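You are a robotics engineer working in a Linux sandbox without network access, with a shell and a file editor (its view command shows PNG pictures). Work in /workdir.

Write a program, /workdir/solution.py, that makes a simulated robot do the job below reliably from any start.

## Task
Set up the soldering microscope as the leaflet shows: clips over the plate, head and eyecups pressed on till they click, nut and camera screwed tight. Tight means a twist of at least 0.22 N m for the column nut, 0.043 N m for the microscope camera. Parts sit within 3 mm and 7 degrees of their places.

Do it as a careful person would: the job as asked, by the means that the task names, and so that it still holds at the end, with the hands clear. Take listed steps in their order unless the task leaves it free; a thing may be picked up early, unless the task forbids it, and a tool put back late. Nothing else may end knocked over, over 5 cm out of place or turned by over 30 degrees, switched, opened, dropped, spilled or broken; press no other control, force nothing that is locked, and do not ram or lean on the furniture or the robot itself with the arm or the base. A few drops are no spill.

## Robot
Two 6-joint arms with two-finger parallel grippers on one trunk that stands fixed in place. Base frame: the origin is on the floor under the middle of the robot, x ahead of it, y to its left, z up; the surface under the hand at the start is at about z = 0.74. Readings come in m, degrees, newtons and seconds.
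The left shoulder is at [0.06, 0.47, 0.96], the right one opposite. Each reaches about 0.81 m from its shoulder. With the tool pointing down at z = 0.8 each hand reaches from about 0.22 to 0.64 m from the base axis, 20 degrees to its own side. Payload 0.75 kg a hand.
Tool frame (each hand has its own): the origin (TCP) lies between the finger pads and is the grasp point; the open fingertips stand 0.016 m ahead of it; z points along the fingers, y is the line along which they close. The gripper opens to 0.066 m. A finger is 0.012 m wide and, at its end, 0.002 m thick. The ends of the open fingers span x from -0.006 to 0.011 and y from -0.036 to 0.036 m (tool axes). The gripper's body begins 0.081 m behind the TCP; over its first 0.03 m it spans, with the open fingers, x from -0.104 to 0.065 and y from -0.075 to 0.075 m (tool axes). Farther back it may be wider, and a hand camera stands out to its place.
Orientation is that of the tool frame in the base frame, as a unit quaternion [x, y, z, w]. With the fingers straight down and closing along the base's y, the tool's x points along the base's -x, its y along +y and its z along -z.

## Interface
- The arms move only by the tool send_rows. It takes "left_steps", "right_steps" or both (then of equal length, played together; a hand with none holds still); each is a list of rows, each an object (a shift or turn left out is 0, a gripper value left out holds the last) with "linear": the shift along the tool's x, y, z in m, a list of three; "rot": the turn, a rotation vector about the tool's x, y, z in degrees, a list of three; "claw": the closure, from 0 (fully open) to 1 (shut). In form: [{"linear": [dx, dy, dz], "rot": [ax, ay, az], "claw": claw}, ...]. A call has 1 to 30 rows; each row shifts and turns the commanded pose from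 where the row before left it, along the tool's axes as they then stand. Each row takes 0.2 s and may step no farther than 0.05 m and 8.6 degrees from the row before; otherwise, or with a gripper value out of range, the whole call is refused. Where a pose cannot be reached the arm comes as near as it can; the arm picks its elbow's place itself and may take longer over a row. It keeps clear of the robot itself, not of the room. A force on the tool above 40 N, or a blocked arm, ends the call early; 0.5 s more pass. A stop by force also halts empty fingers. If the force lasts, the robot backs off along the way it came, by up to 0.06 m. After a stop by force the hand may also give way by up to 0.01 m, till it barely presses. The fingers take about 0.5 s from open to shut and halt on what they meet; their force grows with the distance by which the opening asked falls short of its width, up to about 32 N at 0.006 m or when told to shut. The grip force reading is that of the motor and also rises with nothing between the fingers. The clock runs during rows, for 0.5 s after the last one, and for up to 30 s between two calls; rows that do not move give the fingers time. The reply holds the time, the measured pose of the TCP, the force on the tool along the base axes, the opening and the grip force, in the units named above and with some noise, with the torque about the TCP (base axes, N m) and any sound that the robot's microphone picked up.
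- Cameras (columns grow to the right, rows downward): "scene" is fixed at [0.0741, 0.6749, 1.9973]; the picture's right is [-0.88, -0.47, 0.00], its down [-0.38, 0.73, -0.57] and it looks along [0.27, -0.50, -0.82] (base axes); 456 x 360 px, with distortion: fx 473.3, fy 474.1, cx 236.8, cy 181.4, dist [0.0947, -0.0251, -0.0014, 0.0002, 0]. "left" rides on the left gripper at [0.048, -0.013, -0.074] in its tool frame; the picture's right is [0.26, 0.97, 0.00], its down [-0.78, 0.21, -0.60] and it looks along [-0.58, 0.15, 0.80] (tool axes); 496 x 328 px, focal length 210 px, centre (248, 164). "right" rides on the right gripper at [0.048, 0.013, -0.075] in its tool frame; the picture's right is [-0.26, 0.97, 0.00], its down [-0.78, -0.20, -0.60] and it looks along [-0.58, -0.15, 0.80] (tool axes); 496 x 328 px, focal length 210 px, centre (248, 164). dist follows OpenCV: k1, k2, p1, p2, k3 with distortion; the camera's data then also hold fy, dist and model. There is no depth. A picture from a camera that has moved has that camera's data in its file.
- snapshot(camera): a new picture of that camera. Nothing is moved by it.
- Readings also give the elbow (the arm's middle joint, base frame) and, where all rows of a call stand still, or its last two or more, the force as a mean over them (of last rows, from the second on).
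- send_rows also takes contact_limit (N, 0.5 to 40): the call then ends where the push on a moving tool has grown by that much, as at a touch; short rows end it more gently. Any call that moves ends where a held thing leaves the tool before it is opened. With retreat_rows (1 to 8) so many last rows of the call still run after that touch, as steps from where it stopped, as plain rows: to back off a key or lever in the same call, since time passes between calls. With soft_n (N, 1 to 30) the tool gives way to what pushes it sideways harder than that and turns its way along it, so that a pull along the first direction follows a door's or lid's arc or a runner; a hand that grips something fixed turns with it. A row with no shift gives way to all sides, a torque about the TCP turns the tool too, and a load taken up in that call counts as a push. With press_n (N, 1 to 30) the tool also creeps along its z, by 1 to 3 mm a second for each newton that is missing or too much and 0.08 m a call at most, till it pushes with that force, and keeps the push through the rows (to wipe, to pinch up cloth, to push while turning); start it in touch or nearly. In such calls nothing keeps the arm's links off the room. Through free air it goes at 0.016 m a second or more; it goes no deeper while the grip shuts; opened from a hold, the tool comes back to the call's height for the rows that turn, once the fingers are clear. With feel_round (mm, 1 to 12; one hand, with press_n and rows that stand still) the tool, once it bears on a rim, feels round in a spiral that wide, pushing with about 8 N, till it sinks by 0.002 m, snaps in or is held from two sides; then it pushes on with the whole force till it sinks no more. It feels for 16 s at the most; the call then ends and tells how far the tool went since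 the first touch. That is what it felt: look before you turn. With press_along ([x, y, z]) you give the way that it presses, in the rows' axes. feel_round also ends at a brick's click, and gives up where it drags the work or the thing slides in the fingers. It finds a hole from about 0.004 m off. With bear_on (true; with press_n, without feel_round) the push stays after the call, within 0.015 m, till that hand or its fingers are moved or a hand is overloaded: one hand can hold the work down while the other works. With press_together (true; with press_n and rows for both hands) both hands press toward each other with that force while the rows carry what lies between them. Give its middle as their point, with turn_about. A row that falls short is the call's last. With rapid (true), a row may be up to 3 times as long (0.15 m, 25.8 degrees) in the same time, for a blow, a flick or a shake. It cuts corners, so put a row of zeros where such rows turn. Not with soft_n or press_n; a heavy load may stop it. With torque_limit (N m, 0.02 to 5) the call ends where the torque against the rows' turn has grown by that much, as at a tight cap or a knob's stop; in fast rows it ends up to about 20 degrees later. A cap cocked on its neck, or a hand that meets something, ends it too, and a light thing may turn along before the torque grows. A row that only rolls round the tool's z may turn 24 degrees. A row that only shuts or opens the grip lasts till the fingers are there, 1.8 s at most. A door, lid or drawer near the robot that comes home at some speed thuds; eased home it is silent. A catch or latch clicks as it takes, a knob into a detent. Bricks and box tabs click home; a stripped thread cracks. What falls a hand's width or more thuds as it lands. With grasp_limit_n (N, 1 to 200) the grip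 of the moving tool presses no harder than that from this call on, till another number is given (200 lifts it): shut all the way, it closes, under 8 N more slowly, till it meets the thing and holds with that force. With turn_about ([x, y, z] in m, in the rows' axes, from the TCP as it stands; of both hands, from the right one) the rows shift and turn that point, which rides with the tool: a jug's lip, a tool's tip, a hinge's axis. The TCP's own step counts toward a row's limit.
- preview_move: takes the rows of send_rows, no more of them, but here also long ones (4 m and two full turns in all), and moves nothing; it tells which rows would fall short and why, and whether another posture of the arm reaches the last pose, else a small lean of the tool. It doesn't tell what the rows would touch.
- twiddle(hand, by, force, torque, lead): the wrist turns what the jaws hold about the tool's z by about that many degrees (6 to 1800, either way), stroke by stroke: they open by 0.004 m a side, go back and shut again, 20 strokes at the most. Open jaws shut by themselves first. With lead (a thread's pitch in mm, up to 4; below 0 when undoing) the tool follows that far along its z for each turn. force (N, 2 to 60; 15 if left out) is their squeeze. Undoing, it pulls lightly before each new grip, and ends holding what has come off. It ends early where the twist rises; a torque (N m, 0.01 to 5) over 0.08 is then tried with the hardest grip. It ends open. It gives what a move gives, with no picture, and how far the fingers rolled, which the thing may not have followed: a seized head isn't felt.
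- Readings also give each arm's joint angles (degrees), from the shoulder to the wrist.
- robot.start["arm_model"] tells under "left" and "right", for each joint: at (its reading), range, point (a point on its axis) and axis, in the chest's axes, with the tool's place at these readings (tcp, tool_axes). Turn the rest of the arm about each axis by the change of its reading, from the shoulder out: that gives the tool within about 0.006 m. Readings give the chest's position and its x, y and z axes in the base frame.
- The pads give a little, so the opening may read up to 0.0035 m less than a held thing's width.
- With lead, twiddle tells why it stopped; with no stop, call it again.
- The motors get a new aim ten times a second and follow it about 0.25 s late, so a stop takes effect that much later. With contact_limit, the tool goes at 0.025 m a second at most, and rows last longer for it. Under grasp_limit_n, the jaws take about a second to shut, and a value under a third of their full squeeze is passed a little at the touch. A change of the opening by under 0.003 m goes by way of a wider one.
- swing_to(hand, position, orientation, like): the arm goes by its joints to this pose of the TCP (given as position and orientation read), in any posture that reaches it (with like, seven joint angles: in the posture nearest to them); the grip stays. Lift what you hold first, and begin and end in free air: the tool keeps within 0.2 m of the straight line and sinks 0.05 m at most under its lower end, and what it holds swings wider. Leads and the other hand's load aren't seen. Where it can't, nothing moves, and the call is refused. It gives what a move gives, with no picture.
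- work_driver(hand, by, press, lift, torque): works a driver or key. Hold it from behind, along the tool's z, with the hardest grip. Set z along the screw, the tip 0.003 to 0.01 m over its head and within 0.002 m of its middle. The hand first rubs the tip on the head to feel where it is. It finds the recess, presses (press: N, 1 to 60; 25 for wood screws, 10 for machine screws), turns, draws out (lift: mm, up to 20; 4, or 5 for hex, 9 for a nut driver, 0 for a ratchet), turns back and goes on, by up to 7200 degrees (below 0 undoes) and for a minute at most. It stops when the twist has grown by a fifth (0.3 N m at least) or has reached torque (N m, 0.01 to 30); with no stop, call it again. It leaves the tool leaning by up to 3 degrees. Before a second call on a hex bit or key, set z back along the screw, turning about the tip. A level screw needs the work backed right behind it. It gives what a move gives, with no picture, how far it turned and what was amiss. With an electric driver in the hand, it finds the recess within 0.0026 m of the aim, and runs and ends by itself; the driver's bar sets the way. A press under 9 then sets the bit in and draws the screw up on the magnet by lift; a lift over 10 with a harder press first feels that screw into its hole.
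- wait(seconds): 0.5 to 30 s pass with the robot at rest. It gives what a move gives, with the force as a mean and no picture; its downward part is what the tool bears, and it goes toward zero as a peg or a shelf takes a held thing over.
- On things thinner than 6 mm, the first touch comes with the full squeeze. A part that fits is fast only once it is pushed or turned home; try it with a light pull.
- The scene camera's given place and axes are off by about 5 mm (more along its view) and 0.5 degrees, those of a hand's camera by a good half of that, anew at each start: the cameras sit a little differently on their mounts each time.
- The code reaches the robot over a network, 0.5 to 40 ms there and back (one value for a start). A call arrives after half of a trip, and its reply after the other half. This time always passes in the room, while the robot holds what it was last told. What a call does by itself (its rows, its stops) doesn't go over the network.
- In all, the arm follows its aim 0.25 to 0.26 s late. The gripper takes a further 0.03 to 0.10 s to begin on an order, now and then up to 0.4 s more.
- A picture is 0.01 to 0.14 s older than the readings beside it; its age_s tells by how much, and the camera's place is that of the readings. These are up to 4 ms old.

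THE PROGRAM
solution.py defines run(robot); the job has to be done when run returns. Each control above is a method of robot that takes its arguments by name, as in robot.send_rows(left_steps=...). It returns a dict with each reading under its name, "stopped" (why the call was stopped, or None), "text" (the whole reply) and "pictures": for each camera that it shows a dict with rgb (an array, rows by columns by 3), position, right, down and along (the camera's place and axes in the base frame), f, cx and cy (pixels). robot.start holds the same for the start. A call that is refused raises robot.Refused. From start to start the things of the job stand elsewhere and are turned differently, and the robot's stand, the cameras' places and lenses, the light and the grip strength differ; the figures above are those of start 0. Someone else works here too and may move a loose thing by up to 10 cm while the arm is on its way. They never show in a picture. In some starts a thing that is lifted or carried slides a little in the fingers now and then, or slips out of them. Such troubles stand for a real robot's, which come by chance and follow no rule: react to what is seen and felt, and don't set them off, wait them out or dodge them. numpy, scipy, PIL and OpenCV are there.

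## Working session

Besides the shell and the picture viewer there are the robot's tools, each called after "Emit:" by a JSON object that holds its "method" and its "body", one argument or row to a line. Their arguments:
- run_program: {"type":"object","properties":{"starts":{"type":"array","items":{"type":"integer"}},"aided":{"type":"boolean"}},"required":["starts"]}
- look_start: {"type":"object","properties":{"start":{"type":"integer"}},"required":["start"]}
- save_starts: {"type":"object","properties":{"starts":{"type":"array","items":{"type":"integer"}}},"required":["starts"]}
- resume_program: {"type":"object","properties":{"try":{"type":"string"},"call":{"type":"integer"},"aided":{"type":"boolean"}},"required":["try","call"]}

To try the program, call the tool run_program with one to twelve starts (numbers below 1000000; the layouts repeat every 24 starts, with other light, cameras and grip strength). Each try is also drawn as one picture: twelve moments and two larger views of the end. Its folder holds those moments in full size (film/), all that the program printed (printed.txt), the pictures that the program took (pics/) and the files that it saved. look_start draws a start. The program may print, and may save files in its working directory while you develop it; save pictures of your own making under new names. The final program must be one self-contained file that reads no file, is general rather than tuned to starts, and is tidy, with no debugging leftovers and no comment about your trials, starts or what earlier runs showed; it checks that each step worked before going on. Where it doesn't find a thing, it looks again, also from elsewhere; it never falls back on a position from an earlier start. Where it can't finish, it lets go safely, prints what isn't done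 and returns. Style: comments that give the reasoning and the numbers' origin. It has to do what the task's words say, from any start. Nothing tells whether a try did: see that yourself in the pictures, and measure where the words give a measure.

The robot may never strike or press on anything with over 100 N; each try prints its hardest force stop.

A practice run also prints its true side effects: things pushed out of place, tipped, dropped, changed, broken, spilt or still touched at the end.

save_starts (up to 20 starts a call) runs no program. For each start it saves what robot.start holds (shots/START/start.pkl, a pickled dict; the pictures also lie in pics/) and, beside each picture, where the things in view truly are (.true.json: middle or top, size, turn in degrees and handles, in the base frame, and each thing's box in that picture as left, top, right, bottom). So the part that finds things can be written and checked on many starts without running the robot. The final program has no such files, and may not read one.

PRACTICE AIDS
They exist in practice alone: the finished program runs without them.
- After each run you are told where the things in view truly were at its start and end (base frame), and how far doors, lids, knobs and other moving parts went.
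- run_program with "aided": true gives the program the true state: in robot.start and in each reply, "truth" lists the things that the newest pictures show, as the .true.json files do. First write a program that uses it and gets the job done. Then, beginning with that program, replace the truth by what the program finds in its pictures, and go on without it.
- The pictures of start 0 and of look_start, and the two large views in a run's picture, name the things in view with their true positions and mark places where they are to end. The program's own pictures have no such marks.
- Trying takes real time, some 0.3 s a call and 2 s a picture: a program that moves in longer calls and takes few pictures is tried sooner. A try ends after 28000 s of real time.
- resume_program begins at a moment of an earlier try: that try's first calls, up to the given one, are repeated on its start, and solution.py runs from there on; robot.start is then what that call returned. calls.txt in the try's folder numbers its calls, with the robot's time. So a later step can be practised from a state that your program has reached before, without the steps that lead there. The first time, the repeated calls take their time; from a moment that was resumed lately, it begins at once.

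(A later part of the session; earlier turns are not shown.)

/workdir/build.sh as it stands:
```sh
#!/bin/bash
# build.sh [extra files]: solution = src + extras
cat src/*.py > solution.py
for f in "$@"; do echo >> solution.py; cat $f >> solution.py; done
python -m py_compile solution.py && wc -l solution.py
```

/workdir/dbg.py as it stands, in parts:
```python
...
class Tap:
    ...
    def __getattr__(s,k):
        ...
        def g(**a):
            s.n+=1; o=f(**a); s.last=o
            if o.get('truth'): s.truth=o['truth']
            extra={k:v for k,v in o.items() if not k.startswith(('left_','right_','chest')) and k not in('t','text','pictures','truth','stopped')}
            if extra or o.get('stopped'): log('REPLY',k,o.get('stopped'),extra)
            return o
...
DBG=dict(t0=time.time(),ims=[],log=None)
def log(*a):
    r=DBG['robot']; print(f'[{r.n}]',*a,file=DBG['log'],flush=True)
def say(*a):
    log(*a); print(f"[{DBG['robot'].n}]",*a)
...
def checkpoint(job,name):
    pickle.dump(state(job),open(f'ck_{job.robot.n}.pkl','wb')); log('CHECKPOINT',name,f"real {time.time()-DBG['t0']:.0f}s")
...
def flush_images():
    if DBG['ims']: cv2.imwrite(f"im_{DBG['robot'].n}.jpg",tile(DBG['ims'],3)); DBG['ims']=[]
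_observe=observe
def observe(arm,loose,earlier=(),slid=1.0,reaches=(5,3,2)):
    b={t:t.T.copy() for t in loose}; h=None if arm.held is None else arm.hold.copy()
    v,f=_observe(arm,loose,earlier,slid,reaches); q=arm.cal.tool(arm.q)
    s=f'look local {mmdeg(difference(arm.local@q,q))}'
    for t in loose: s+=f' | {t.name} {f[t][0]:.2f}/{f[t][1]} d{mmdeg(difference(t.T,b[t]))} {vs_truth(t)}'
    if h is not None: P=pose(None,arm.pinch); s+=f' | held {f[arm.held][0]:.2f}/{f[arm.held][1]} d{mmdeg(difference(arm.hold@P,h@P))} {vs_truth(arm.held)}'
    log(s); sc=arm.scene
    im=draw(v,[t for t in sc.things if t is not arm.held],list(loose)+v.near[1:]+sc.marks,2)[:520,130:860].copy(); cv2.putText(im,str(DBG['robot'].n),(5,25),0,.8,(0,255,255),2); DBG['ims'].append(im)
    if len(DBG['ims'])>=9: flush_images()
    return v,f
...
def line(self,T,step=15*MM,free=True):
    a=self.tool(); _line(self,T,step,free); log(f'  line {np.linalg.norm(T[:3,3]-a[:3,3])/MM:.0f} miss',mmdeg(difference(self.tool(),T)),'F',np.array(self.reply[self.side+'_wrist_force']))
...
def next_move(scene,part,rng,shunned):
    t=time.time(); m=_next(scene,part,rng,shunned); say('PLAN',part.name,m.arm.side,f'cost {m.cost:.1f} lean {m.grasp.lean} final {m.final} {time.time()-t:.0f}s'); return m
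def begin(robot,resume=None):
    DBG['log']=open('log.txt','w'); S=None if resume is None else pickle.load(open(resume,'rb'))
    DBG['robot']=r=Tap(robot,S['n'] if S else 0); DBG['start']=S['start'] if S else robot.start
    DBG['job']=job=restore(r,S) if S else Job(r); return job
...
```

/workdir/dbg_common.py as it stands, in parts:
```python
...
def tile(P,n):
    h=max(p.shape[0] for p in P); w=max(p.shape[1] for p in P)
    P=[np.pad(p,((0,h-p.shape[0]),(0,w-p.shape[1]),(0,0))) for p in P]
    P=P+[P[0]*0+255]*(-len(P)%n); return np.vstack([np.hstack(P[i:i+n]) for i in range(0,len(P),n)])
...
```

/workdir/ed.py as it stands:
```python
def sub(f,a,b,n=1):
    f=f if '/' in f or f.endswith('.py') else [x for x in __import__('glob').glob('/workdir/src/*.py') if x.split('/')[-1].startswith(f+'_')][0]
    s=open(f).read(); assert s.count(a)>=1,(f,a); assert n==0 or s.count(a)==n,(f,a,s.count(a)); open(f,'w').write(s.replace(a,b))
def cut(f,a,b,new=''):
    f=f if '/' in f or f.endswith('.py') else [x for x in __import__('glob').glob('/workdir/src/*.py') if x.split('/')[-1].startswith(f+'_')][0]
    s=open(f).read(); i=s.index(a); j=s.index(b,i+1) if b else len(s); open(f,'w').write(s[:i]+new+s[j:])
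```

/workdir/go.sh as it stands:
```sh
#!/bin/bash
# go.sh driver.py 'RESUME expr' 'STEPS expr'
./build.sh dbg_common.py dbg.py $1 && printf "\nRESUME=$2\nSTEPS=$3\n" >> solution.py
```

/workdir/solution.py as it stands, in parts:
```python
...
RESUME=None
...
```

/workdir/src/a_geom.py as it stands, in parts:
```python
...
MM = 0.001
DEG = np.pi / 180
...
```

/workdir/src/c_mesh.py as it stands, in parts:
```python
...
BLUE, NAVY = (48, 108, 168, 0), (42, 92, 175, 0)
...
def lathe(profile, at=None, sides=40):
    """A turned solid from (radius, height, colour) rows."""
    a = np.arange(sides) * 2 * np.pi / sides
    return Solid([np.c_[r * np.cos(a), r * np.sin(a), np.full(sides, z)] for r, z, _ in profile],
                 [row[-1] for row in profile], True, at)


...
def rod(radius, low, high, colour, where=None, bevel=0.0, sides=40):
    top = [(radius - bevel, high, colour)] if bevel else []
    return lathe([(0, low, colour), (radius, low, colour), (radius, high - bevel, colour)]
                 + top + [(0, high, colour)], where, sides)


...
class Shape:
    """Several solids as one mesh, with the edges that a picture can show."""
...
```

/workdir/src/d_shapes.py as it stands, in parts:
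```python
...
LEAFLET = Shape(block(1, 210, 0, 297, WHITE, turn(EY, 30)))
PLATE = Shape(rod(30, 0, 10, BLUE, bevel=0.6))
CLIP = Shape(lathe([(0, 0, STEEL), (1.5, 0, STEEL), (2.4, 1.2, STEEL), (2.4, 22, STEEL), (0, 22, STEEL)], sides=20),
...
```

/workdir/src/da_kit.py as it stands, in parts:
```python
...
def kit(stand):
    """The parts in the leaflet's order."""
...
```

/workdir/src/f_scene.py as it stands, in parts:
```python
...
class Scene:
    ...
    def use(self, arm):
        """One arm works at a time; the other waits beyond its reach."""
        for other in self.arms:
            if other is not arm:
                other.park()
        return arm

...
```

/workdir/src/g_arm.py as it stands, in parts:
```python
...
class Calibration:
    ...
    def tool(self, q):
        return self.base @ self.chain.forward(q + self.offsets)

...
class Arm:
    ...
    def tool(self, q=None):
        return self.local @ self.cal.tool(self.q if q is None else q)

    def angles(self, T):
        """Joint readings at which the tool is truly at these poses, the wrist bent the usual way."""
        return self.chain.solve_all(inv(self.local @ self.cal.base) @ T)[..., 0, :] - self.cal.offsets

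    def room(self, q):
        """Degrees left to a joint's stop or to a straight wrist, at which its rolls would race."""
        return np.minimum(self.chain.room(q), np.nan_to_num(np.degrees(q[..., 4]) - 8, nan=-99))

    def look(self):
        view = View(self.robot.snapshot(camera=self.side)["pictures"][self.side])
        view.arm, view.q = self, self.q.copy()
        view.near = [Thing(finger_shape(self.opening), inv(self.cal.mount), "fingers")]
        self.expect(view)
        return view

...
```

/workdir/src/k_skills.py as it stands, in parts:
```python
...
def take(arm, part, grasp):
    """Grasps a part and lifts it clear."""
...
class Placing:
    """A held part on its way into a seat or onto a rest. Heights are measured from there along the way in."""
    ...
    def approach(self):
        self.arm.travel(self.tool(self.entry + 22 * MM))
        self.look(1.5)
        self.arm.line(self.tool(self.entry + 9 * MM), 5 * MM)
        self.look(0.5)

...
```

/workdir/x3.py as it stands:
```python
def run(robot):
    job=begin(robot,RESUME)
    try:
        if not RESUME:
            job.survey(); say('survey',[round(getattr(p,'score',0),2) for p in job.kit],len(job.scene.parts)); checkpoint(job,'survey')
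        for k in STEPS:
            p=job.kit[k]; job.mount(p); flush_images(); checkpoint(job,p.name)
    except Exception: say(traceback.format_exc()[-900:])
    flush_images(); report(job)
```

```bash
cd /workdir/runs/015_start21 && cat log.txt | cut -c1-250; ls; tail -3 calls.txt
```

```text
[2] REPLY send_rows None {"left joints allow a turn about the tool's z of": [170.0, -170.0]}
[4] REPLY send_rows None {"right joints allow a turn about the tool's z of": [170.0, -170.0]}
[5] REPLY snapshot None {'taken': ''}
[6] REPLY send_rows None {"left joints allow a turn about the tool's z of": [170.0, -170.0]}
[7] REPLY snapshot None {'taken': ''}
[8] REPLY send_rows None {"left joints allow a turn about the tool's z of": [40.0, -300.0]}
[9] REPLY snapshot None {'taken': ''}
[10] REPLY send_rows None {"left joints allow a turn about the tool's z of": [300.0, -40.0]}
[11] REPLY snapshot None {'taken': ''}
[12] REPLY send_rows None {"left joints allow a turn about the tool's z of": [170.0, -170.0]}
[13] REPLY send_rows None {"right joints allow a turn about the tool's z of": [170.0, -170.0]}
[14] REPLY snapshot None {'taken': ''}
[15] REPLY send_rows None {"right joints allow a turn about the tool's z of": [300.0, -50.0]}
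[16] REPLY snapshot None {'taken': ''}
[17] REPLY send_rows None {"right joints allow a turn about the tool's z of": [50.0, -290.0]}
[18] REPLY send_rows None {"right joints allow a turn about the tool's z of": [40.0, -300.0]}
[19] REPLY snapshot None {'taken': ''}
[20] REPLY send_rows None {"right joints allow a turn about the tool's z of": [50.0, -290.0]}
[21] REPLY snapshot None {'taken': ''}
[22] REPLY send_rows None {"right joints allow a turn about the tool's z of": [70.0, -270.0]}
[23] REPLY snapshot None {'taken': ''}
[24] REPLY send_rows None {"right joints allow a turn about the tool's z of": [150.0, -190.0]}
[25] REPLY snapshot None {'taken': ''}
[26] REPLY send_rows None {"right joints allow a turn about the tool's z of": [200.0, -150.0]}
[27] REPLY snapshot None {'taken': ''}
[28] REPLY send_rows None {"right joints allow a turn about the tool's z of": [270.0, -70.0]}
[29] REPLY snapshot None {'taken': ''}
[30] REPLY send_rows None {"right joints allow a turn about the tool's z of": [290.0, -50.0]}
[31] REPLY snapshot None {'taken': ''}
[32] REPLY send_rows None {"right joints allow a turn about the tool's z of": [290.0, -50.0]}
[33] REPLY snapshot None {'taken': ''}
[34] REPLY send_rows None {"right joints allow a turn about the tool's z of": [290.0, -60.0]}
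[35] REPLY snapshot None {'taken': ''}
[36] REPLY send_rows None {"right joints allow a turn about the tool's z of": [300.0, -40.0]}
[37] REPLY snapshot None {'taken': ''}
[38] REPLY send_rows None {"right joints allow a turn about the tool's z of": [170.0, -170.0]}
[39] REPLY send_rows None {"left joints allow a turn about the tool's z of": [140.0, -200.0]}
[40] REPLY snapshot None {'taken': ''}
[41] REPLY send_rows None {"left joints allow a turn about the tool's z of": [80.0, -260.0]}
[42] REPLY snapshot None {'taken': ''}
[43] REPLY send_rows None {"left joints allow a turn about the tool's z of": [50.0, -290.0]}
[44] REPLY snapshot None {'taken': ''}
[45] REPLY send_rows None {"left joints allow a turn about the tool's z of": [70.0, -280.0]}
[46] REPLY snapshot None {'taken': ''}
[47] REPLY send_rows None {"left joints allow a turn about the tool's z of": [90.0, -250.0]}
[48] REPLY snapshot None {'taken': ''}
[49] REPLY send_rows None {"left joints allow a turn about the tool's z of": [40.0, -300.0]}
[50] REPLY snapshot None {'taken': ''}
[51] REPLY send_rows None {"left joints allow a turn about the tool's z of": [290.0, -50.0]}
[52] REPLY snapshot None {'taken': ''}
[53] REPLY send_rows None {"left joints allow a turn about the tool's z of": [270.0, -80.0]}
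[54] REPLY snapshot None {'taken': ''}
[55] REPLY send_rows None {"left joints allow a turn about the tool's z of": [250.0, -100.0]}
[56] REPLY snapshot None {'taken': ''}
[57] REPLY send_rows None {"left joints allow a turn about the tool's z of": [230.0, -110.0]}
[58] REPLY snapshot None {'taken': ''}
[59] REPLY send_rows None {"left joints allow a turn about the tool's z of": [210.0, -130.0]}
[60] REPLY snapshot None {'taken': ''}
[61] REPLY send_rows None {"left joints allow a turn about the tool's z of": [160.0, -180.0]}
[62] REPLY snapshot None {'taken': ''}
[63] REPLY send_rows None {"left joints allow a turn about the tool's z of": [130.0, -210.0]}
[64] REPLY snapshot None {'taken': ''}
[65] REPLY send_rows None {"left joints allow a turn about the tool's z of": [60.0, -280.0]}
[66] REPLY snapshot None {'taken': ''}
[67] REPLY send_rows None {"left joints allow a turn about the tool's z of": [70.0, -280.0]}
[68] REPLY snapshot None {'taken': ''}
[69] REPLY send_rows None {"left joints allow a turn about the tool's z of": [170.0, -170.0]}
[70] REPLY send_rows None {"right joints allow a turn about the tool's z of": [230.0, -110.0]}
[71] REPLY snapshot None {'taken': ''}
[72] REPLY send_rows None {"right joints allow a turn about the tool's z of": [270.0, -80.0]}
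[73] REPLY snapshot None {'taken': ''}
[74] REPLY send_rows None {"right joints allow a turn about the tool's z of": [230.0, -110.0]}
[75] REPLY snapshot None {'taken': ''}
[76] REPLY send_rows None {"right joints allow a turn about the tool's z of": [140.0, -200.0]}
[77] REPLY snapshot None {'taken': ''}
[78] REPLY send_rows None {"right joints allow a turn about the tool's z of": [100.0, -250.0]}
[79] REPLY snapshot None {'taken': ''}
[80] REPLY send_rows None {"right joints allow a turn about the tool's z of": [50.0, -290.0]}
[81] REPLY snapshot None {'taken': ''}
[82] REPLY send_rows None {"right joints allow a turn about the tool's z of": [300.0, -50.0]}
[83] REPLY snapshot None {'taken': ''}
[84] REPLY send_rows None {"right joints allow a turn about the tool's z of": [170.0, -170.0]}
[85] REPLY send_rows None {"left joints allow a turn about the tool's z of": [280.0, -70.0]}
[86] REPLY snapshot None {'taken': ''}
[87] REPLY send_rows None {"left joints allow a turn about the tool's z of": [60.0, -280.0]}
[88] REPLY snapshot None {'taken': ''}
[89] REPLY send_rows None {"left joints allow a turn about the tool's z of": [50.0, -290.0]}
[90] REPLY snapshot None {'taken': ''}
[91] REPLY send_rows None {"left joints allow a turn about the tool's z of": [90.0, -250.0]}
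[92] REPLY snapshot None {'taken': ''}
[93] REPLY send_rows None {"left joints allow a turn about the tool's z of": [280.0, -60.0]}
[94] REPLY snapshot None {'taken': ''}
[94] survey [np.float64(1.07), np.float64(1.07), np.float64(0.28), np.float64(1.18), np.float64(0.92), np.float64(0.94), np.float64(0.95), np.float64(1.03), np.float64(0.91), np.float64(0.85), np.float64(0.9), np.float64(0.79), np.float64(0.76), np.f
[94] CHECKPOINT survey real 374s
[94] PLAN stage plate left cost 2.3 lean 0 final True 1s
[95] REPLY send_rows None {"left joints allow a turn about the tool's z of": [180.0, -170.0]}
[96] REPLY snapshot None {'taken': ''}
[96] look local [ 0.2 -0.1 -0.4  0.1  0.   0.1] | stage plate 0.74/279 d[-0.5  0.7  1.1 -0.3 -1.5 -0.7] truth-me [ 0.5 -0.4 -0.8] tilt 0/2
[97] REPLY send_rows None {"left joints allow a turn about the tool's z of": [180.0, -170.0]}
[97]   line 23 miss [ 0.8 -1.   0.6 -0.1  0.1 -0.1] F [ 0.6 -0.7  2.4]
[98] REPLY snapshot None {'taken': ''}
[98] look local [ 0.3 -0.2 -0.1  0.  -0.   0.1] | stage plate 0.77/602 d[-0.1  0.  -0.4 -0.8  0.4 -1.5] truth-me [ 0.6 -0.5 -0.4] tilt 0/2
[99] REPLY send_rows None {"left joints allow a turn about the tool's z of": [170.0, -170.0]}
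[99]   line 13 miss [-0.8 -0.3 -0.2 -0.  -0.1 -0. ] F [ 1.4 -0.9  3.6]
[100] REPLY send_rows None {"left joints allow a turn about the tool's z of": [170.0, -170.0]}
[100]   line 8 miss [-0.1  0.2  0.1 -0.1  0.1 -0.1] F [-3.6  3.9  3.2]
[101] REPLY send_rows None {"left joints allow a turn about the tool's z of": [170.0, -170.0]}
[101]   grip 0.0 -> 57.9 33.4
[102] REPLY send_rows None {"left joints allow a turn about the tool's z of": [170.0, -170.0]}
[102]   line 30 miss [ 0.2  0.4  1.1  0.2 -0.1  0.1] F [-0.2  0.2 -5.4]
[103] REPLY snapshot None {'taken': ''}
[103] look local [ 0.2 -0.3 -0.2 -0.  -0.   0. ] | held 0.72/336 d[-0.5 -0.1  0.3  0.4  0.7 -0.2] truth-me [ 0.4 -0.3  0.5] tilt 0/1
[104] REPLY send_rows None {"left joints allow a turn about the tool's z of": [150.0, -190.0]}
[105] REPLY snapshot None {'taken': ''}
[105] look local [ 0.1 -0.1 -0.1 -0.1 -0.   0. ] | held 0.67/338 d[ 0.3 -0.1 -0.1 -0.1 -0.1  0.3] truth-me [ 0.6 -1.   0.3] tilt 1/0
[106] REPLY send_rows None {"left joints allow a turn about the tool's z of": [150.0, -190.0]}
[106]   line 14 miss [-1.2  1.4 -1.3  0.4  0.2 -0.3] F [-4.5  8.2  2.4]
[107] REPLY snapshot None {'taken': ''}
[107] look local [ 0.2 -0.3 -0.   0.1  0.1  0. ] | held 0.79/314 d[-0.6  0.2  0.1  0.3  1.2 -0. ] truth-me [-0.1  0.   0.1] tilt 2/2
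[108] REPLY send_rows None {"left joints allow a turn about the tool's z of": [150.0, -190.0]}
[108]   line 4 miss [ 1.  -0.9 -0.9 -0.1 -0.1  0.5] F [  7.7 -13.2  -4.4]
[109] REPLY send_rows None {"left joints allow a turn about the tool's z of": [150.0, -190.0]}
[109]   line 8 miss [ 0.9 -0.9  4.2 -0.1 -0.1  0.1] F [-2.2  4.4  6.5]
[110] REPLY send_rows None {"left joints allow a turn about the tool's z of": [150.0, -190.0]}
[110]   line 4 miss [ 0.8 -0.9  3.8 -0.1 -0.1  0.1] F [ 2.2 -2.8  8.6]
[111] REPLY send_rows None {"left joints allow a turn about the tool's z of": [150.0, -190.0]}
[112] REPLY send_rows None {"left joints allow a turn about the tool's z of": [150.0, -190.0]}
[112]   grip 66.0 -> 66.1 0.2
[113] REPLY send_rows None {"left joints allow a turn about the tool's z of": [150.0, -190.0]}
[113]   line 12 miss [ 0.7 -1.1  1.8  0.  -0.2 -0.2] F [ 0.9 -3.3 -5.6]
[114] REPLY send_rows None {"left joints allow a turn about the tool's z of": [150.0, -190.0]}
[114]   line 26 miss [ 0.7 -1.4  2.3 -0.2 -0.1  0.1] F [ 2.9 -3.1 -4.4]
[115] REPLY snapshot None {'taken': ''}
[115] look local [ 0.1 -0.1 -0.1 -0.  -0.   0. ] | stage plate 0.87/262 d[-1.1  0.9 -0.7 -1.9 -1.8 -0.4] truth-me [ 0.2 -0.4 -0.3] tilt 0/3
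[115] CHECKPOINT stage plate real 429s
[115]    stage plate off seat [-0.1  0.3  0.5] tilt 2.7
calls.txt
ck_115.pkl
ck_94.pkl
film
film.png
im_115.jpg
log.txt
pics
printed.txt
solution.py
113 268.3 s send_rows
114 269.4 s send_rows
115 269.4 s snapshot
```

```bash
cd /workdir && sed -i "s/k not in('t','text','pictures','truth','stopped')/k not in('t','text','pictures','truth','stopped','taken') and 'allow' not in k/" dbg.py && echo ok
```

```text
ok
```

View /workdir/runs/015_start21/im_115.jpg

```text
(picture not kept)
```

```bash
cd /workdir && python - <<'E'
from ed import *
sub('d','PLATE = Shape(rod(30, 0, 10, BLUE, bevel=0.6))','PLATE = Shape(lathe([(0, 0, BLUE), (28.8, 0, BLUE), (30, 1.2, BLUE), (30, 9.4, BLUE), (29.4, 10, BLUE), (0, 10, BLUE)]))')
E
cat > res.sh <<'E'
#!/bin/bash
# res.sh driver try call steps
./go.sh $1 "'/workdir/runs/$2/ck_$3.pkl'" "$4"
E
chmod +x res.sh; ./res.sh x3.py 015_start21 115 '[1,3,4,5]'
```

```text
2031 solution.py
```

Emit:
{"method": "resume_program", "body": {
  "try": "015_start21",
  "call": 115,
  "aided": true
}}

```text
start 21: the program ran to its end; ended at 415 s after 121 calls; force stops 0; side effects: none; picture: runs/016_start21/film.png
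truly, at the start (base frame, m): stage plate middle [0.271, 0.173, 0.753], turned -123.0 degrees; stage clip middle [0.38, 0.428, 0.745], turned 129.0 degrees; stage clip middle [0.341, 0.346, 0.753], turned -174.0 degrees; long spacer middle [0.441, 0.306, 0.785], turned 88.0 degrees; focus arm middle [0.444, 0.236, 0.773], turned -90.0 degrees; red collar middle [0.362, 0.12, 0.754], turned 84.0 degrees; ring light middle [0.501, 0.404, 0.759], turned 5.0 degrees; zoom body middle [0.579, -0.038, 0.785], turned 63.0 degrees; eyepiece middle [0.394, -0.205, 0.773], turned 71.0 degrees; eyepiece middle [0.317, -0.453, 0.765], turned -30.0 degrees; camera adapter middle [0.312, -0.267, 0.776], turned -132.0 degrees; column nut middle [0.492, 0.336, 0.756], turned -90.0 degrees; microscope head middle [0.394, -0.4, 0.781], turned 94.0 degrees; eyecup middle [0.589, 0.046, 0.748], turned -127.0 degrees; eyecup middle [0.497, -0.384, 0.754], turned -78.0 degrees; microscope camera middle [0.607, -0.118, 0.761], turned -96.0 degrees
truly, at the end (base frame, m): stage plate middle [0.352, 0.001, 0.773], turned -148.0 degrees; stage clip middle [0.38, 0.428, 0.745], turned 129.0 degrees; long spacer middle [0.457, 0.0, 0.819], turned 90.0 degrees; focus arm middle [0.399, 0.001, 0.881], turned -90.0 degrees; red collar middle [0.457, 0.001, 0.913], turned 90.0 degrees; ring light middle [0.501, 0.404, 0.759], turned 5.0 degrees; zoom body middle [0.579, -0.038, 0.785], turned 63.0 degrees; eyepiece middle [0.394, -0.205, 0.773], turned 71.0 degrees; eyepiece middle [0.317, -0.453, 0.765], turned -30.0 degrees; camera adapter middle [0.312, -0.267, 0.776], turned -132.0 degrees; column nut middle [0.492, 0.336, 0.756], turned -90.0 degrees; microscope head middle [0.394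, -0.4, 0.781], turned 94.0 degrees; eyecup middle [0.589, 0.046, 0.748], turned -127.0 degrees; eyecup middle [0.497, -0.384, 0.754], turned -78.0 degrees; microscope camera middle [0.607, -0.118, 0.761], turned -96.0 degrees; microscope stand middle [0.392, 0.001, 0.84], turned -90.0 degrees
[115] PLAN stage clip left cost 4.6 lean 45 final True 0s
[138] PLAN long spacer left cost 2.3 lean 30 final True 0s
[190] PLAN focus arm left cost 2.3 lean 30 final True 0s
[213] PLAN red collar left cost 3.6 lean -20 final True 0s
[236]    stage plate off seat [-0.1  0.3  0.5] tilt 2.7
[236]    stage clip off seat [-0.1  0.1  0.9] tilt 3.1
[236]    long spacer off seat [0.3 0.  1.2] tilt 0.2
[236]    focus arm off seat [-0.   0.   1.1] tilt 0.6
[236]    red collar off seat [-0.1  0.1  2.9] tilt 5.9
```

```bash
cd /workdir/runs/016_start21 && cat log.txt | cut -c1-230; ls; head -3 calls.txt; tail -2 calls.txt
```

```text
[115] PLAN stage clip left cost 4.6 lean 45 final True 0s
[118] look local [-0.3  0.   0.   0.   0.1  0. ] | stage clip 0.79/140 d[ 0.2 -0.2 -0.2 -0.1 -1.9  1. ] truth-me [0.8 0.6 0.1] tilt 90/90
[119]   line 27 miss [-1.6 -0.6 -0.1  0.1  0.1 -0.2] F [1.2 1.2 3.2]
[120] look local [-0.3 -0.2 -0.2 -0.   0.1  0.1] | stage clip 0.80/313 d[ 0.1  0.5  0.8 -0.1  0.4 -0.3] truth-me [ 0.7  0.2 -0.6] tilt 90/90
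[121]   grip 37.0 -> 36.8 0.0
[122]   line 11 miss [-0.6  0.4 -0.4  0.1  0.1 -0.1] F [-3.8 -0.4  3.5]
[123]   line 8 miss [-0.7  0.3  0.6  0.  -0.  -0.1] F [-3.8  0.5  5.3]
[124]   grip 0.0 -> 11.3 33.1
[125]   line 30 miss [ 0.9  1.1  0.9  0.6 -0.1  0. ] F [ 5.1  0.5 -6.4]
[126] look local [-0.2  0.2  0.2  0.1  0.1  0.1] | held 0.88/163 d[ 0.5  0.  -0.2 -0.  -0.4 -0.2] truth-me [-0.1  0.  -0.8] tilt 89/89
[128] look local [0.1 0.1 0.  0.  0.  0.1] | held 0.91/171 d[-0.4 -0.1  0.1  0.   0.9  0.4] truth-me [-0.  -0.1  0.3] tilt 1/1
[129]   line 13 miss [ 0.4 -1.   0.6  0.1 -0.   0.2] F [ 2.  -0.6  3.2]
[130] look local [ 0.3  0.1 -0.2 -0.   0.1  0.1] | held 0.94/172 d[ 0.3 -0.  -0.   0.  -0.5  0. ] truth-me [ 0.4 -0.2  0.1] tilt 1/0
[131]   line 6 miss [-0.2  0.8 -0.8  0.2  0.3  0.1] F [-1.1  0.6  2.2]
[132]   line 8 miss [-0.1 -0.2  0.7  0.1 -0.1  0.1] F [-1.8  4.9  3.5]
[133]   line 8 miss [ 1.2 -1.   3.9 -0.3 -0.3 -0. ] F [-4.   5.6  9.7]
[135]   grip 29.0 -> 29.4 0.1
[136]   line 12 miss [-0.6 -2.3  0.4 -0.   0.1  0.1] F [ 4.3 -6.9 -5. ]
[137]   line 28 miss [ 0.5 -2.   1.5 -0.1 -0.2  0.1] F [ 4.6 -6.5 -6. ]
[138] look local [-0.  -0.  -0.4 -0.  -0.  -0. ] | stage clip 0.89/133 d[-1.5  1.   0.   2.   2.5  0.5] truth-me [-0.8 -0.6  0.9] tilt 1/3
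[138] CHECKPOINT stage clip real 288s
[138] PLAN long spacer left cost 2.3 lean 30 final True 0s
[140]   grip 66.0 -> 66.0 0.1
[141] look local [ 0.1  0.  -0.2  0.   0.   0. ] | long spacer 0.94/221 d[ 0.1  0.  -0.1  0.5 -0.1 -0. ] truth-me [-0.1  0.1 -0.7] tilt 0/0
[142]   line 26 miss [-0.1 -0.2  1.7  0.2  0.1  0. ] F [ 2.8 -0.2  3. ]
[143] look local [ 0.2  0.1 -0.1  0.   0.1  0.1] | long spacer 0.93/492 d[ 0.  0. -0.  0.  0. -0.] truth-me [-0.1  0.1 -0.7] tilt 0/1
[144]   grip 58.0 -> 58.0 0.1
[145]   line 13 miss [-0.6  0.4 -0.   0.2 -0.  -0.3] F [0.2 0.  3.9]
[146]   line 8 miss [-1.5  0.1 -0.5  0.3  0.4 -0.3] F [-4.9  1.2  3.3]
[147]   grip 0.0 -> 33.2 32.9
[148]   line 30 miss [ 0.9  1.2  0.7  0.5 -0.1  0. ] F [ 0.2 -0.7 -6.4]
[149] look local [ 0.3 -0.1 -0.1 -0.   0.1  0.1] | held 0.88/314 d[ 0.1 -0.  -0.5 -0.7  0.2  0.1] truth-me [-0.   0.2 -0.8] tilt 1/1
[151] look local [ 0.1  0.1 -0.1  0.  -0.  -0. ] | held 0.91/315 d[ 0.1 -0.  -0.2 -0.1 -0.1 -0.1] truth-me [-0.4 -0.8 -0.8] tilt 0/0
[152]   line 13 miss [ 0.4  0.  -0.1  0.2  0.  -0.3] F [ 14.4 -14.4   2.7]
[153] look local [-0.  -0.2 -0.2  0.1 -0.1 -0. ] | held 0.88/314 d[ 0.  -0.  -0.   0.1  0.1  0.1] truth-me [-0.2  0.1 -0.4] tilt 0/0
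[154]   line 5 miss [-0.2 -1.4  1.8 -0.  -0.2 -0.1] F [ 14.5 -14.2   2.1]
[155]   line 11 miss [ 0.1 -0.2  4.2 -0.  -0.3 -0.1] F [ 12.7 -12.4   3.1]
[156]   line 10 miss [ 0.8  1.2  1.4  0.2 -0.4  0. ] F [-10.9  10.3  -5.4]
[157] look local [-0. -0. -0. -0. -0.  0.] | held 0.90/314 d[-0.  0. -0.  0.  0.  0.] truth-me [ 0.  -0.4 -0. ] tilt 1/0
[158]   line 7 miss [-0.1  0.5  0.1  0.2 -0.1 -0.1] F [ 3.  -1.8  2.3]
[159]   line 9 miss [ 0.1  0.2  4.5 -0.1 -0.2 -0. ] F [ 7.2 -6.2  0.1]
[160]   line 10 miss [ 0.8  0.   1.3  0.1 -0.4 -0.2] F [-11.6  10.6  -4.6]
[161] look local [ 0.1  0.6 -0.3 -0.1  0.   0.1] | held 0.89/316 d[-0.  0. -0.  0.  0. -0.] truth-me [-0.1 -0.7 -0.6] tilt 1/0
[162]   line 7 miss [ 0.1 -0.4  1.8  0.1  0.1 -0. ] F [ 14.8 -14.9   1.3]
[163]   line 11 miss [ 1.1  0.8  3.9 -0.4 -0.3  0.2] F [ 13.7 -12.5   2. ]
[164]   line 11 miss [-0.2  0.4  0.3  0.1 -0.2  0.3] F [-9.5  9.4 -4.4]
[165] look local [ 0.2  0.2 -0.4  0.1 -0.1  0. ] | held 0.90/316 d[ 0. -0. -0.  0. -0.  0.] truth-me [ 0.1 -0.1  0.3] tilt 1/0
[166]   line 6 miss [ 0.6  0.2  1.   0.2 -0.3  0.2] F [-2.3  2.8  2. ]
[167]   line 10 miss [ 0.3  0.1  4.5 -0.1 -0.1  0.1] F [ 13.5 -12.    2.9]
[168]   line 10 miss [ 1.3  0.4  1.3  0.  -0.3  0.1] F [-10.8  11.2  -4.4]
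[169] look local [-0.1  0.6 -0.2 -0.   0.   0. ] | held 0.90/314 d[-0.  0.  0. -0. -0. -0.] truth-me [-0.2 -0.7  0. ] tilt 1/0
[170]   line 7 miss [-0.3  0.3  2.  -0.3  0.  -0.1] F [ 5.5 -4.6 -1.9]
[171]   line 11 miss [ 0.2  0.1  3.7 -0.5 -0.   0.3] F [-1.3  3.   3.3]
[172]   line 11 miss [ 0.6  0.1  1.5  0.2 -0.1 -0. ] F [-11.9   9.9  -3.9]
[173] look local [ 0.2  0.5 -0.4 -0.  -0.   0.1] | held 0.89/314 d[-0.  -0.  -0.   0.2  0.5  0. ] truth-me [ 0.1 -0.4 -0.8] tilt 0/1
[174]   line 7 miss [ 0.4 -0.4  0.3  0.1  0.  -0. ] F [ 15.  -13.8   0.5]
[175]   line 9 miss [ 0.7  0.3  4.9 -0.2 -0.3  0.2] F [ 12.9 -11.4   3.7]
[176]   line 10 miss [ 1.   1.4  0.9  0.2 -0.3 -0.1] F [-11.6  10.6  -4.9]
[177] look local [ 0.1 -0.1 -0.  -0.  -0.   0. ] | held 0.89/314 d[-0. -0.  0.  0. -0.  0.] truth-me [-0.2 -0.8 -0.8] tilt 0/0
[178]   line 7 miss [ 1.   0.   1.9 -0.1 -0.3 -0.2] F [ 13.3 -12.8   2.2]
[179]   line 11 miss [-0.2 -0.5  4.4 -0.2 -0.2  0.2] F [ 12.6 -11.3   2.9]
[180]   line 10 miss [ 0.3  0.5 -0.3  0.1 -0.2  0.1] F [-10.7  10.1  -4.1]
[181] look local [ 0.1  0.1  0.  -0.   0.  -0. ] | held 0.90/314 d[ 0.  0. -0. -0.  0. -0.] truth-me [-0.3  0.2 -1.2] tilt 1/0
[182]   line 5 miss [0.4 0.6 1.1 0.1 0.1 0.1] F [ 14.3 -14.5   1.9]
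[183]   line 10 miss [ 0.1  0.3  0.3  0.  -0.2 -0.3] F [ 13.8 -13.3   0.6]
[184]   line 126 miss [ 0.2 -0.   0.2 -0.  -0.3 -0.1] F [0.3 0.4 3. ]
[185]   line 9 miss [ 0.4 -0.2  4.2 -0.4 -0.1  0.1] F [2.2 0.4 7.8]
[187]   grip 50.0 -> 50.1 0.0
[188]   line 12 miss [ 0.  -0.   1.1 -0.  -0.1 -0.3] F [ 8.3 -8.2 -4.5]
[189]   line 27 miss [ 0.8  1.5  1.3  0.1 -0.2 -0.3] F [10.3 -8.4 -3.3]
[190] look local [-0. -0. -0.  0.  0.  0.] | long spacer 0.95/201 d[-0.4  0.7 -0.1  0.6  0.2 -0. ] truth-me [-0.3  0.1 -1. ] tilt 0/0
[190] CHECKPOINT long spacer real 363s
[190] PLAN focus arm left cost 2.3 lean 30 final True 0s
[192]   grip 66.0 -> 65.8 0.1
[193] look local [ 0.1 -0.1  0.  -0.  -0.   0. ] | focus arm 0.78/586 d[-0.1 -0.4  0.3 -0.3  0.2 -0.2] truth-me [-0.2 -0.  -0.8] tilt 0/0
[194]   line 25 miss [ 0.1 -0.1  1.3  0.1 -0.3  0.4] F [-4.6  3.1  3.4]
[195] look local [ 0.2  0.1  0.2 -0.1 -0.  -0. ] | focus arm 0.75/1268 d[ 0.  -0.  -0.   0.   0.   0.1] truth-me [-0.2  0.1 -0.8] tilt 0/0
[196]   line 13 miss [-0.   0.3  1.  -0.1  0.1  0.1] F [-5.3  2.3  3.4]
[197]   line 9 miss [ 0.1  0.3  0.6 -0.1  0.2  0.1] F [-5.5  2.6  3.3]
[198]   grip 0.0 -> 43.6 32.6
[199]   line 30 miss [-1.1  0.6 -1.7  0.2  0.5 -0.1] F [ 2.   0.1 -9.4]
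[200] look local [-0.   0.1 -0.  -0.  -0.   0. ] | held 0.67/802 d[ 0.3  0.3  0.2  0.1  0.4 -0.4] truth-me [-0.2  0.4 -0.4] tilt 1/1
[202] look local [ 0.1 -0.   0.   0.  -0.  -0. ] | held 0.71/813 d[-0.1  0.1  0.1 -0.3 -0.1  0.1] truth-me [-0.4  0.  -0.4] tilt 1/1
[203]   line 11 miss [ 0.3 -0.3 -3.1  0.3  0.4 -0.1] F [  9.3 -18.2  -0.1]
[204] look local [ 0. -0.  0.  0. -0. -0.] | held 0.71/813 d[ 0.   0.  -0.   0.  -0.  -0.1] truth-me [-0.2  0.2 -0.2] tilt 1/0
[205]   line 2 miss [-0.2 -0.8 -2.8  0.1  0.2  0.1] F [ 10.7 -18.3  -1.2]
[206]   line 6 miss [ 0.1  0.2  0.4  0.1 -0.  -0.2] F [ 10.7 -16.8  -1.5]
[207]   line 51 miss [-0.   0.2 -1.5  0.2  0.1  0. ] F [ 0.5 -0.5  0.3]
[208]   line 8 miss [ 0.4  0.1  4.3  0.1 -0.3  0.2] F [-1.9 -0.9 10.3]
[210]   grip 60.6 -> 60.6 0.1
[211]   line 12 miss [ 0.3  0.3  2.8 -0.1 -0.1 -0. ] F [  8.3 -13.5  -1.5]
[212]   line 26 miss [-0.6 -0.1  1.9 -0.1  0.  -0. ] F [ 5.9 -9.2 -3.2]
[213] look local [-0.2  0.  -0.6 -0.  -0.1  0. ] | focus arm 0.78/553 d[-0.6 -0.2 -0.2 -0.3 -0.2 -0.2] truth-me [ 0.2 -0.1 -0.8] tilt 1/1
[213] CHECKPOINT focus arm real 389s
[213] PLAN red collar left cost 3.6 lean -20 final True 0s
[215]   grip 66.0 -> 65.6 0.0
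[216] look local [-0.1  0.2 -0.4  0.   0.   0. ] | red collar 0.82/371 d[ 0.2  0.4  2.6 -3.4 -2.4  0.8] truth-me [-0.  -0.3 -2.4] tilt 0/5
[217]   line 22 miss [ 0.9  1.6 -0.8  0.1 -0.1 -0.2] F [1.8 0.  4.1]
[218] look local [-0.2  0.3 -0.2 -0.   0.1 -0. ] | red collar 0.81/691 d[ 0.1  0.   0.1 -0.3 -0.9  0.1] truth-me [-0.1 -0.4 -2.5] tilt 0/6
[219]   grip 58.2 -> 58.6 0.1
[220]   line 12 miss [-0.7  1.  -0.6  0.2  0.1 -0.1] F [-0.3  0.   3.1]
[221]   line 8 miss [ 0.9 -0.8  0.6 -0.  -0.3 -0. ] F [-3.1  3.9  4.2]
[222]   grip 0.0 -> 32.8 32.8
[223]   line 30 miss [ 1.5 -0.6  1.1  0.1 -0.  -0.1] F [-0.4 -0.3 -6.2]
[224] look local [-0.   0.4 -0.  -0.1 -0.1  0.1] | held 0.76/428 d[-0.6  0.1  0.7 -1.7 -2.2  0.1] truth-me [ 0.1 -0.6 -1.9] tilt 1/3
[226] look local [-0.4  0.5 -0.2  0.  -0.1  0.1] | held 0.74/422 d[-0.1 -0.1  0.4  0.4 -0.2  0.1] truth-me [ 0.3 -1.  -1.1] tilt 2/1
[227]   line 13 miss [ 0.5 -0.  -0.7  0.4 -0.4 -0.3] F [-0.5 -0.7  2.6]
[228] look local [-0.5  0.7 -0.1 -0.1 -0.2  0.1] | held 0.80/423 d[ 0.   0.   0.  -0.1  0.2 -0.2] truth-me [ 0.6 -1.2 -1.5] tilt 3/0
[229]   line 5 miss [-0.  -0.2 -0.4  0.1 -0.1 -0.1] F [-4.8  4.7 -0.8]
[230]   line 9 miss [-0.6  0.4 -2.8 -0.   0.1  0. ] F [  9.  -11.1  -1. ]
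[231]   line 6 miss [ 0.1 -0.2  4.1 -0.4 -0.4 -0.3] F [ 4.8 -2.9 11.4]
[233]   grip 50.2 -> 49.7 0.0
[234]   line 13 miss [-0.8 -0.6  1.5  0.1  0.  -0.3] F [ 6.3 -6.5 -3.3]
[235]   line 27 miss [-0.9  0.3  4.  -0.  -0.1  0.2] F [ 2.3 -2.1 -4.8]
[236] look local [-0.6 -0.6 -0.4  0.  -0.1  0. ] | red collar 0.69/337 d[-0.1  0.2  1.5  5.1 -3.   0.1] truth-me [ 0.4  0.4 -2.2] tilt 1/6
[236] CHECKPOINT red collar real 423s
[236]    stage plate off seat [-0.1  0.3  0.5] tilt 2.7
[236]    stage clip off seat [-0.1  0.1  0.9] tilt 3.1
[236]    long spacer off seat [0.3 0.  1.2] tilt 0.2
[236]    focus arm off seat [-0.   0.   1.1] tilt 0.6
[236]    red collar off seat [-0.1  0.1  2.9] tilt 5.9
calls.txt
ck_138.pkl
ck_190.pkl
ck_213.pkl
ck_236.pkl
film
film.png
im_138.jpg
im_169.jpg
im_190.jpg
im_213.jpg
im_236.jpg
log.txt
pics
printed.txt
solution.py
1 5.1 s swing_to
2 8.7 s send_rows
3 9.4 s swing_to
235 415.1 s send_rows
236 415.1 s snapshot
```

View /workdir/runs/016_start21/im_236.jpg

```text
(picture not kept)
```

```bash
cd /workdir && python - <<'E'
from ed import *
sub('dbg.py','''    log(s); sc=arm.scene
''','''    log(s); sc=arm.scene; K=DBG['job'].kit
    pickle.dump(dict(n=DBG['robot'].n,rgb=v.rgb,f=v.f,centre=v.centre,T=v.T,info=v.info,prior=v.prior,mount=arm.cal.mount,opening=arm.opening,board=sc.board.T,parts=[(p.T,p in sc.parts,p.mounted) for p in K],
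        held=None if arm.held is None else K.index(arm.held),hold=arm.hold,loose=[K.index(t) for t in loose if t in K],truth=DBG['robot'].truth),open('obs.pkl','ab'))
''')
sub('dbg.py',"tile(DBG['ims'],3))","cv2.resize(tile(DBG['ims'],3),None,fx=.7,fy=.7,interpolation=cv2.INTER_AREA))")
E
cat > x4.py <<'E'
def run(robot):
    job=begin(robot,RESUME); sc=job.scene; p=job.kit[6]
    try:
        print(job.robot.start.keys() if 0 else '')
        m=next_move(sc,p,job.rng,[]); arm=sc.use(m.arm); p.T=p.T@m.taken; take(arm,p,m.grasp)
        P=Placing(arm,m.target,True); P.approach(); checkpoint(job,'nut over stud')
        arm.line(P.tool(P.entry+3.5*MM),2.5*MM)
        for h in (11,8,5,2):
            arm.line(P.tool(h*MM),2*MM,free=False); say('height',h,P.height/MM)
            if P.height>(h+3.5)*MM: break
        P.look(1); checkpoint(job,'nut on stud')
        say(job.robot.last['text'][:600])
        sp=np.arange(-180,181,10); q=arm.angles(np.array([P.tool(P.height,spin=s) for s in sp])); say(sp[arm.room(q)>5], arm.q/DEG)
    except Exception: say(traceback.format_exc()[-900:])
    flush_images()
E
./res.sh x4.py 016_start21 236 '[]'
```

```text
2039 solution.py
```

Emit:
{"method": "resume_program", "body": {
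  "try": "016_start21",
  "call": 236,
  "aided": true
}}

```text
start 21: the program ran to its end; ended at 441 s after 19 calls; force stops 0; side effects: mi nut is still touched; picture: runs/017_start21/film.png
truly, at the start (base frame, m): stage plate middle [0.271, 0.173, 0.753], turned -123.0 degrees; stage clip middle [0.38, 0.428, 0.745], turned 129.0 degrees; stage clip middle [0.341, 0.346, 0.753], turned -174.0 degrees; long spacer middle [0.441, 0.306, 0.785], turned 88.0 degrees; focus arm middle [0.444, 0.236, 0.773], turned -90.0 degrees; red collar middle [0.362, 0.12, 0.754], turned 84.0 degrees; ring light middle [0.501, 0.404, 0.759], turned 5.0 degrees; zoom body middle [0.579, -0.038, 0.785], turned 63.0 degrees; eyepiece middle [0.394, -0.205, 0.773], turned 71.0 degrees; eyepiece middle [0.317, -0.453, 0.765], turned -30.0 degrees; camera adapter middle [0.312, -0.267, 0.776], turned -132.0 degrees; column nut middle [0.492, 0.336, 0.756], turned -90.0 degrees; microscope head middle [0.394, -0.4, 0.781], turned 94.0 degrees; eyecup middle [0.589, 0.046, 0.748], turned -127.0 degrees; eyecup middle [0.497, -0.384, 0.754], turned -78.0 degrees; microscope camera middle [0.607, -0.118, 0.761], turned -96.0 degrees
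truly, at the end (base frame, m): stage plate middle [0.352, 0.001, 0.773], turned -148.0 degrees; stage clip middle [0.38, 0.428, 0.745], turned 129.0 degrees; long spacer middle [0.457, 0.001, 0.819], turned 90.0 degrees; focus arm middle [0.399, 0.001, 0.881], turned -90.0 degrees; ring light middle [0.501, 0.404, 0.759], turned 5.0 degrees; zoom body middle [0.579, -0.038, 0.785], turned 63.0 degrees; eyepiece middle [0.394, -0.205, 0.773], turned 71.0 degrees; eyepiece middle [0.317, -0.453, 0.765], turned -30.0 degrees; camera adapter middle [0.312, -0.267, 0.776], turned -132.0 degrees; column nut middle [0.458, 0.0, 0.94], turned 83.0 degrees; microscope head middle [0.394, -0.4, 0.781], turned 94.0 degrees; eyecup middle [0.589, 0.046, 0.748], turned -127.0 degrees; eyecup middle [0.497, -0.384, 0.754], turned -78.0 degrees; microscope camera middle [0.607, -0.118, 0.761], turned -96.0 degrees; microscope stand middle [0.392, 0.001, 0.84], turned -90.0 degrees; microscope board middle [0.392, 0.001, 0.751], turned -90.0 degrees

[236] PLAN column nut left cost 1.7 lean -20 final True 1s
[253] height 11 13.647583248894701
[254] height 8 12.75930598521635
[255] taken
[255] [-30 -20 -10   0  10  40  50  60  70] [ -47.4   41.7   49.5   -6.7   70.1 -147.8]
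```

```bash
cd /workdir/runs/017_start21 && cat log.txt | cut -c1-230; ls
```

```text
[236] PLAN column nut left cost 1.7 lean -20 final True 1s
[238]   grip 66.0 -> 65.7 0.0
[239] look local [ 0.   0.1  0.1  0.  -0.   0. ] | column nut 0.67/106 d[-0.4 -0.5 -0.3 -1.3  1.  -0.2] truth-me [0.1 0.  0. ] tilt 0/2
[240]   line 26 miss [ 0.6 -0.1  1.1 -0.1 -0.3  0.1] F [ 0.1 -0.7  2.2]
[241] look local [ 0.1  0.2  0.1 -0.  -0.   0.1] | column nut 0.71/239 d[-0.1 -0.5  0.3 -2.   0.6  0.4] truth-me [ 0.2  0.3 -0.3] tilt 0/4
[242]   grip 61.4 -> 62.0 0.0
[243]   line 12 miss [ 1.2 -0.7  0.8  0.2 -0.2  0. ] F [-0.2 -0.1  2.7]
[244]   line 9 miss [ 0.9 -1.4  0.5 -0.1 -0.1 -0. ] F [ 2.2 -0.5  2.7]
[245]   grip 0.0 -> 34.1 32.7
[246]   line 30 miss [ 1.5 -1.2  1.8 -0.2 -0.3 -0.1] F [ 1.6 -0.1 -5. ]
[247] look local [-0.1 -0.  -0.  -0.   0.   0.1] | held 0.84/128 d[-0.9  0.1 -0.9 -2.3 -0.  -0.8] truth-me [0.1 0.5 0.4] tilt 0/2
[249] look local [-0.   0.2 -0.2  0.   0.   0. ] | held 0.82/118 d[ 0.1 -0.  -0.3 -0.5 -0.  -0.3] truth-me [-0.  -0.3  0.4] tilt 2/0
[250]   line 13 miss [ 0.2  0.2  0.3  0.2 -0.4 -0.4] F [ 12.3 -13.4   1.4]
[251] look local [-0.1  0.  -0.3  0.1  0.   0.1] | held 0.81/118 d[-0.   0.   0.  -0.1  0.1 -0.1] truth-me [-0.2 -0.   0. ] tilt 2/0
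[251] CHECKPOINT nut over stud real 213s
[252]   line 6 miss [ 0.8 -0.3 -1.4  0.1 -0.1  0.1] F [-3.5  3.8  0.8]
[253]   line 5 miss [ 0.8 -0.8  2.6 -0.1 -0.1  0.1] F [ 12.  -11.7   1.7]
[253] height 11 13.647583248894701
[254]   line 6 miss [ 0.8 -0.8  4.7 -0.1 -0.1  0.2] F [ 10.8 -10.9   2.4]
[254] height 8 12.75930598521635
[255] look local [ 0.2  0.4 -0.3 -0.   0.   0.1] | held 0.81/120 d[ 0.1  0.  -0.1 -0.   0.8 -0. ] truth-me [-0.1 -0.4  0.2] tilt 2/1
[255] CHECKPOINT nut on stud real 218s
[255] taken
[255] [-30 -20 -10   0  10  40  50  60  70] [ -47.4   41.7   49.5   -6.7   70.1 -147.8]
calls.txt
ck_251.pkl
ck_255.pkl
film
film.png
im_255.jpg
log.txt
obs.pkl
pics
printed.txt
solution.py
```

```bash
cd /workdir && cat > crop.py <<'E'
import sys,cv2,numpy as np
run=sys.argv[1]; ims=[]
import glob
x,y,w,s=map(int,sys.argv[2].split(','))
for n in sys.argv[3:]:
    im=cv2.imread(glob.glob(f'runs/{run}/pics/{int(n):03d}_*.png')[0])[max(y-w//2,0):y+w//2,x-w//2:x+w//2]
    ims.append(cv2.resize((255*(im/255.)**.55).astype('u1'),None,fx=s,fy=s,interpolation=cv2.INTER_CUBIC))
cv2.imwrite('v/a.png',np.hstack(ims))
E
ls runs/017_start21/pics | head -30
```

```text
270_left.json
270_left.png
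274_left.json
274_left.png
276_left.json
276_left.png
282_left.json
282_left.png
284_left.json
284_left.png
286_left.json
286_left.png
290_left.json
290_left.png
```

```bash
cd /workdir && python crop.py 017_start21 250,120,130,4 276 282 290
```

```text
(no output)
```

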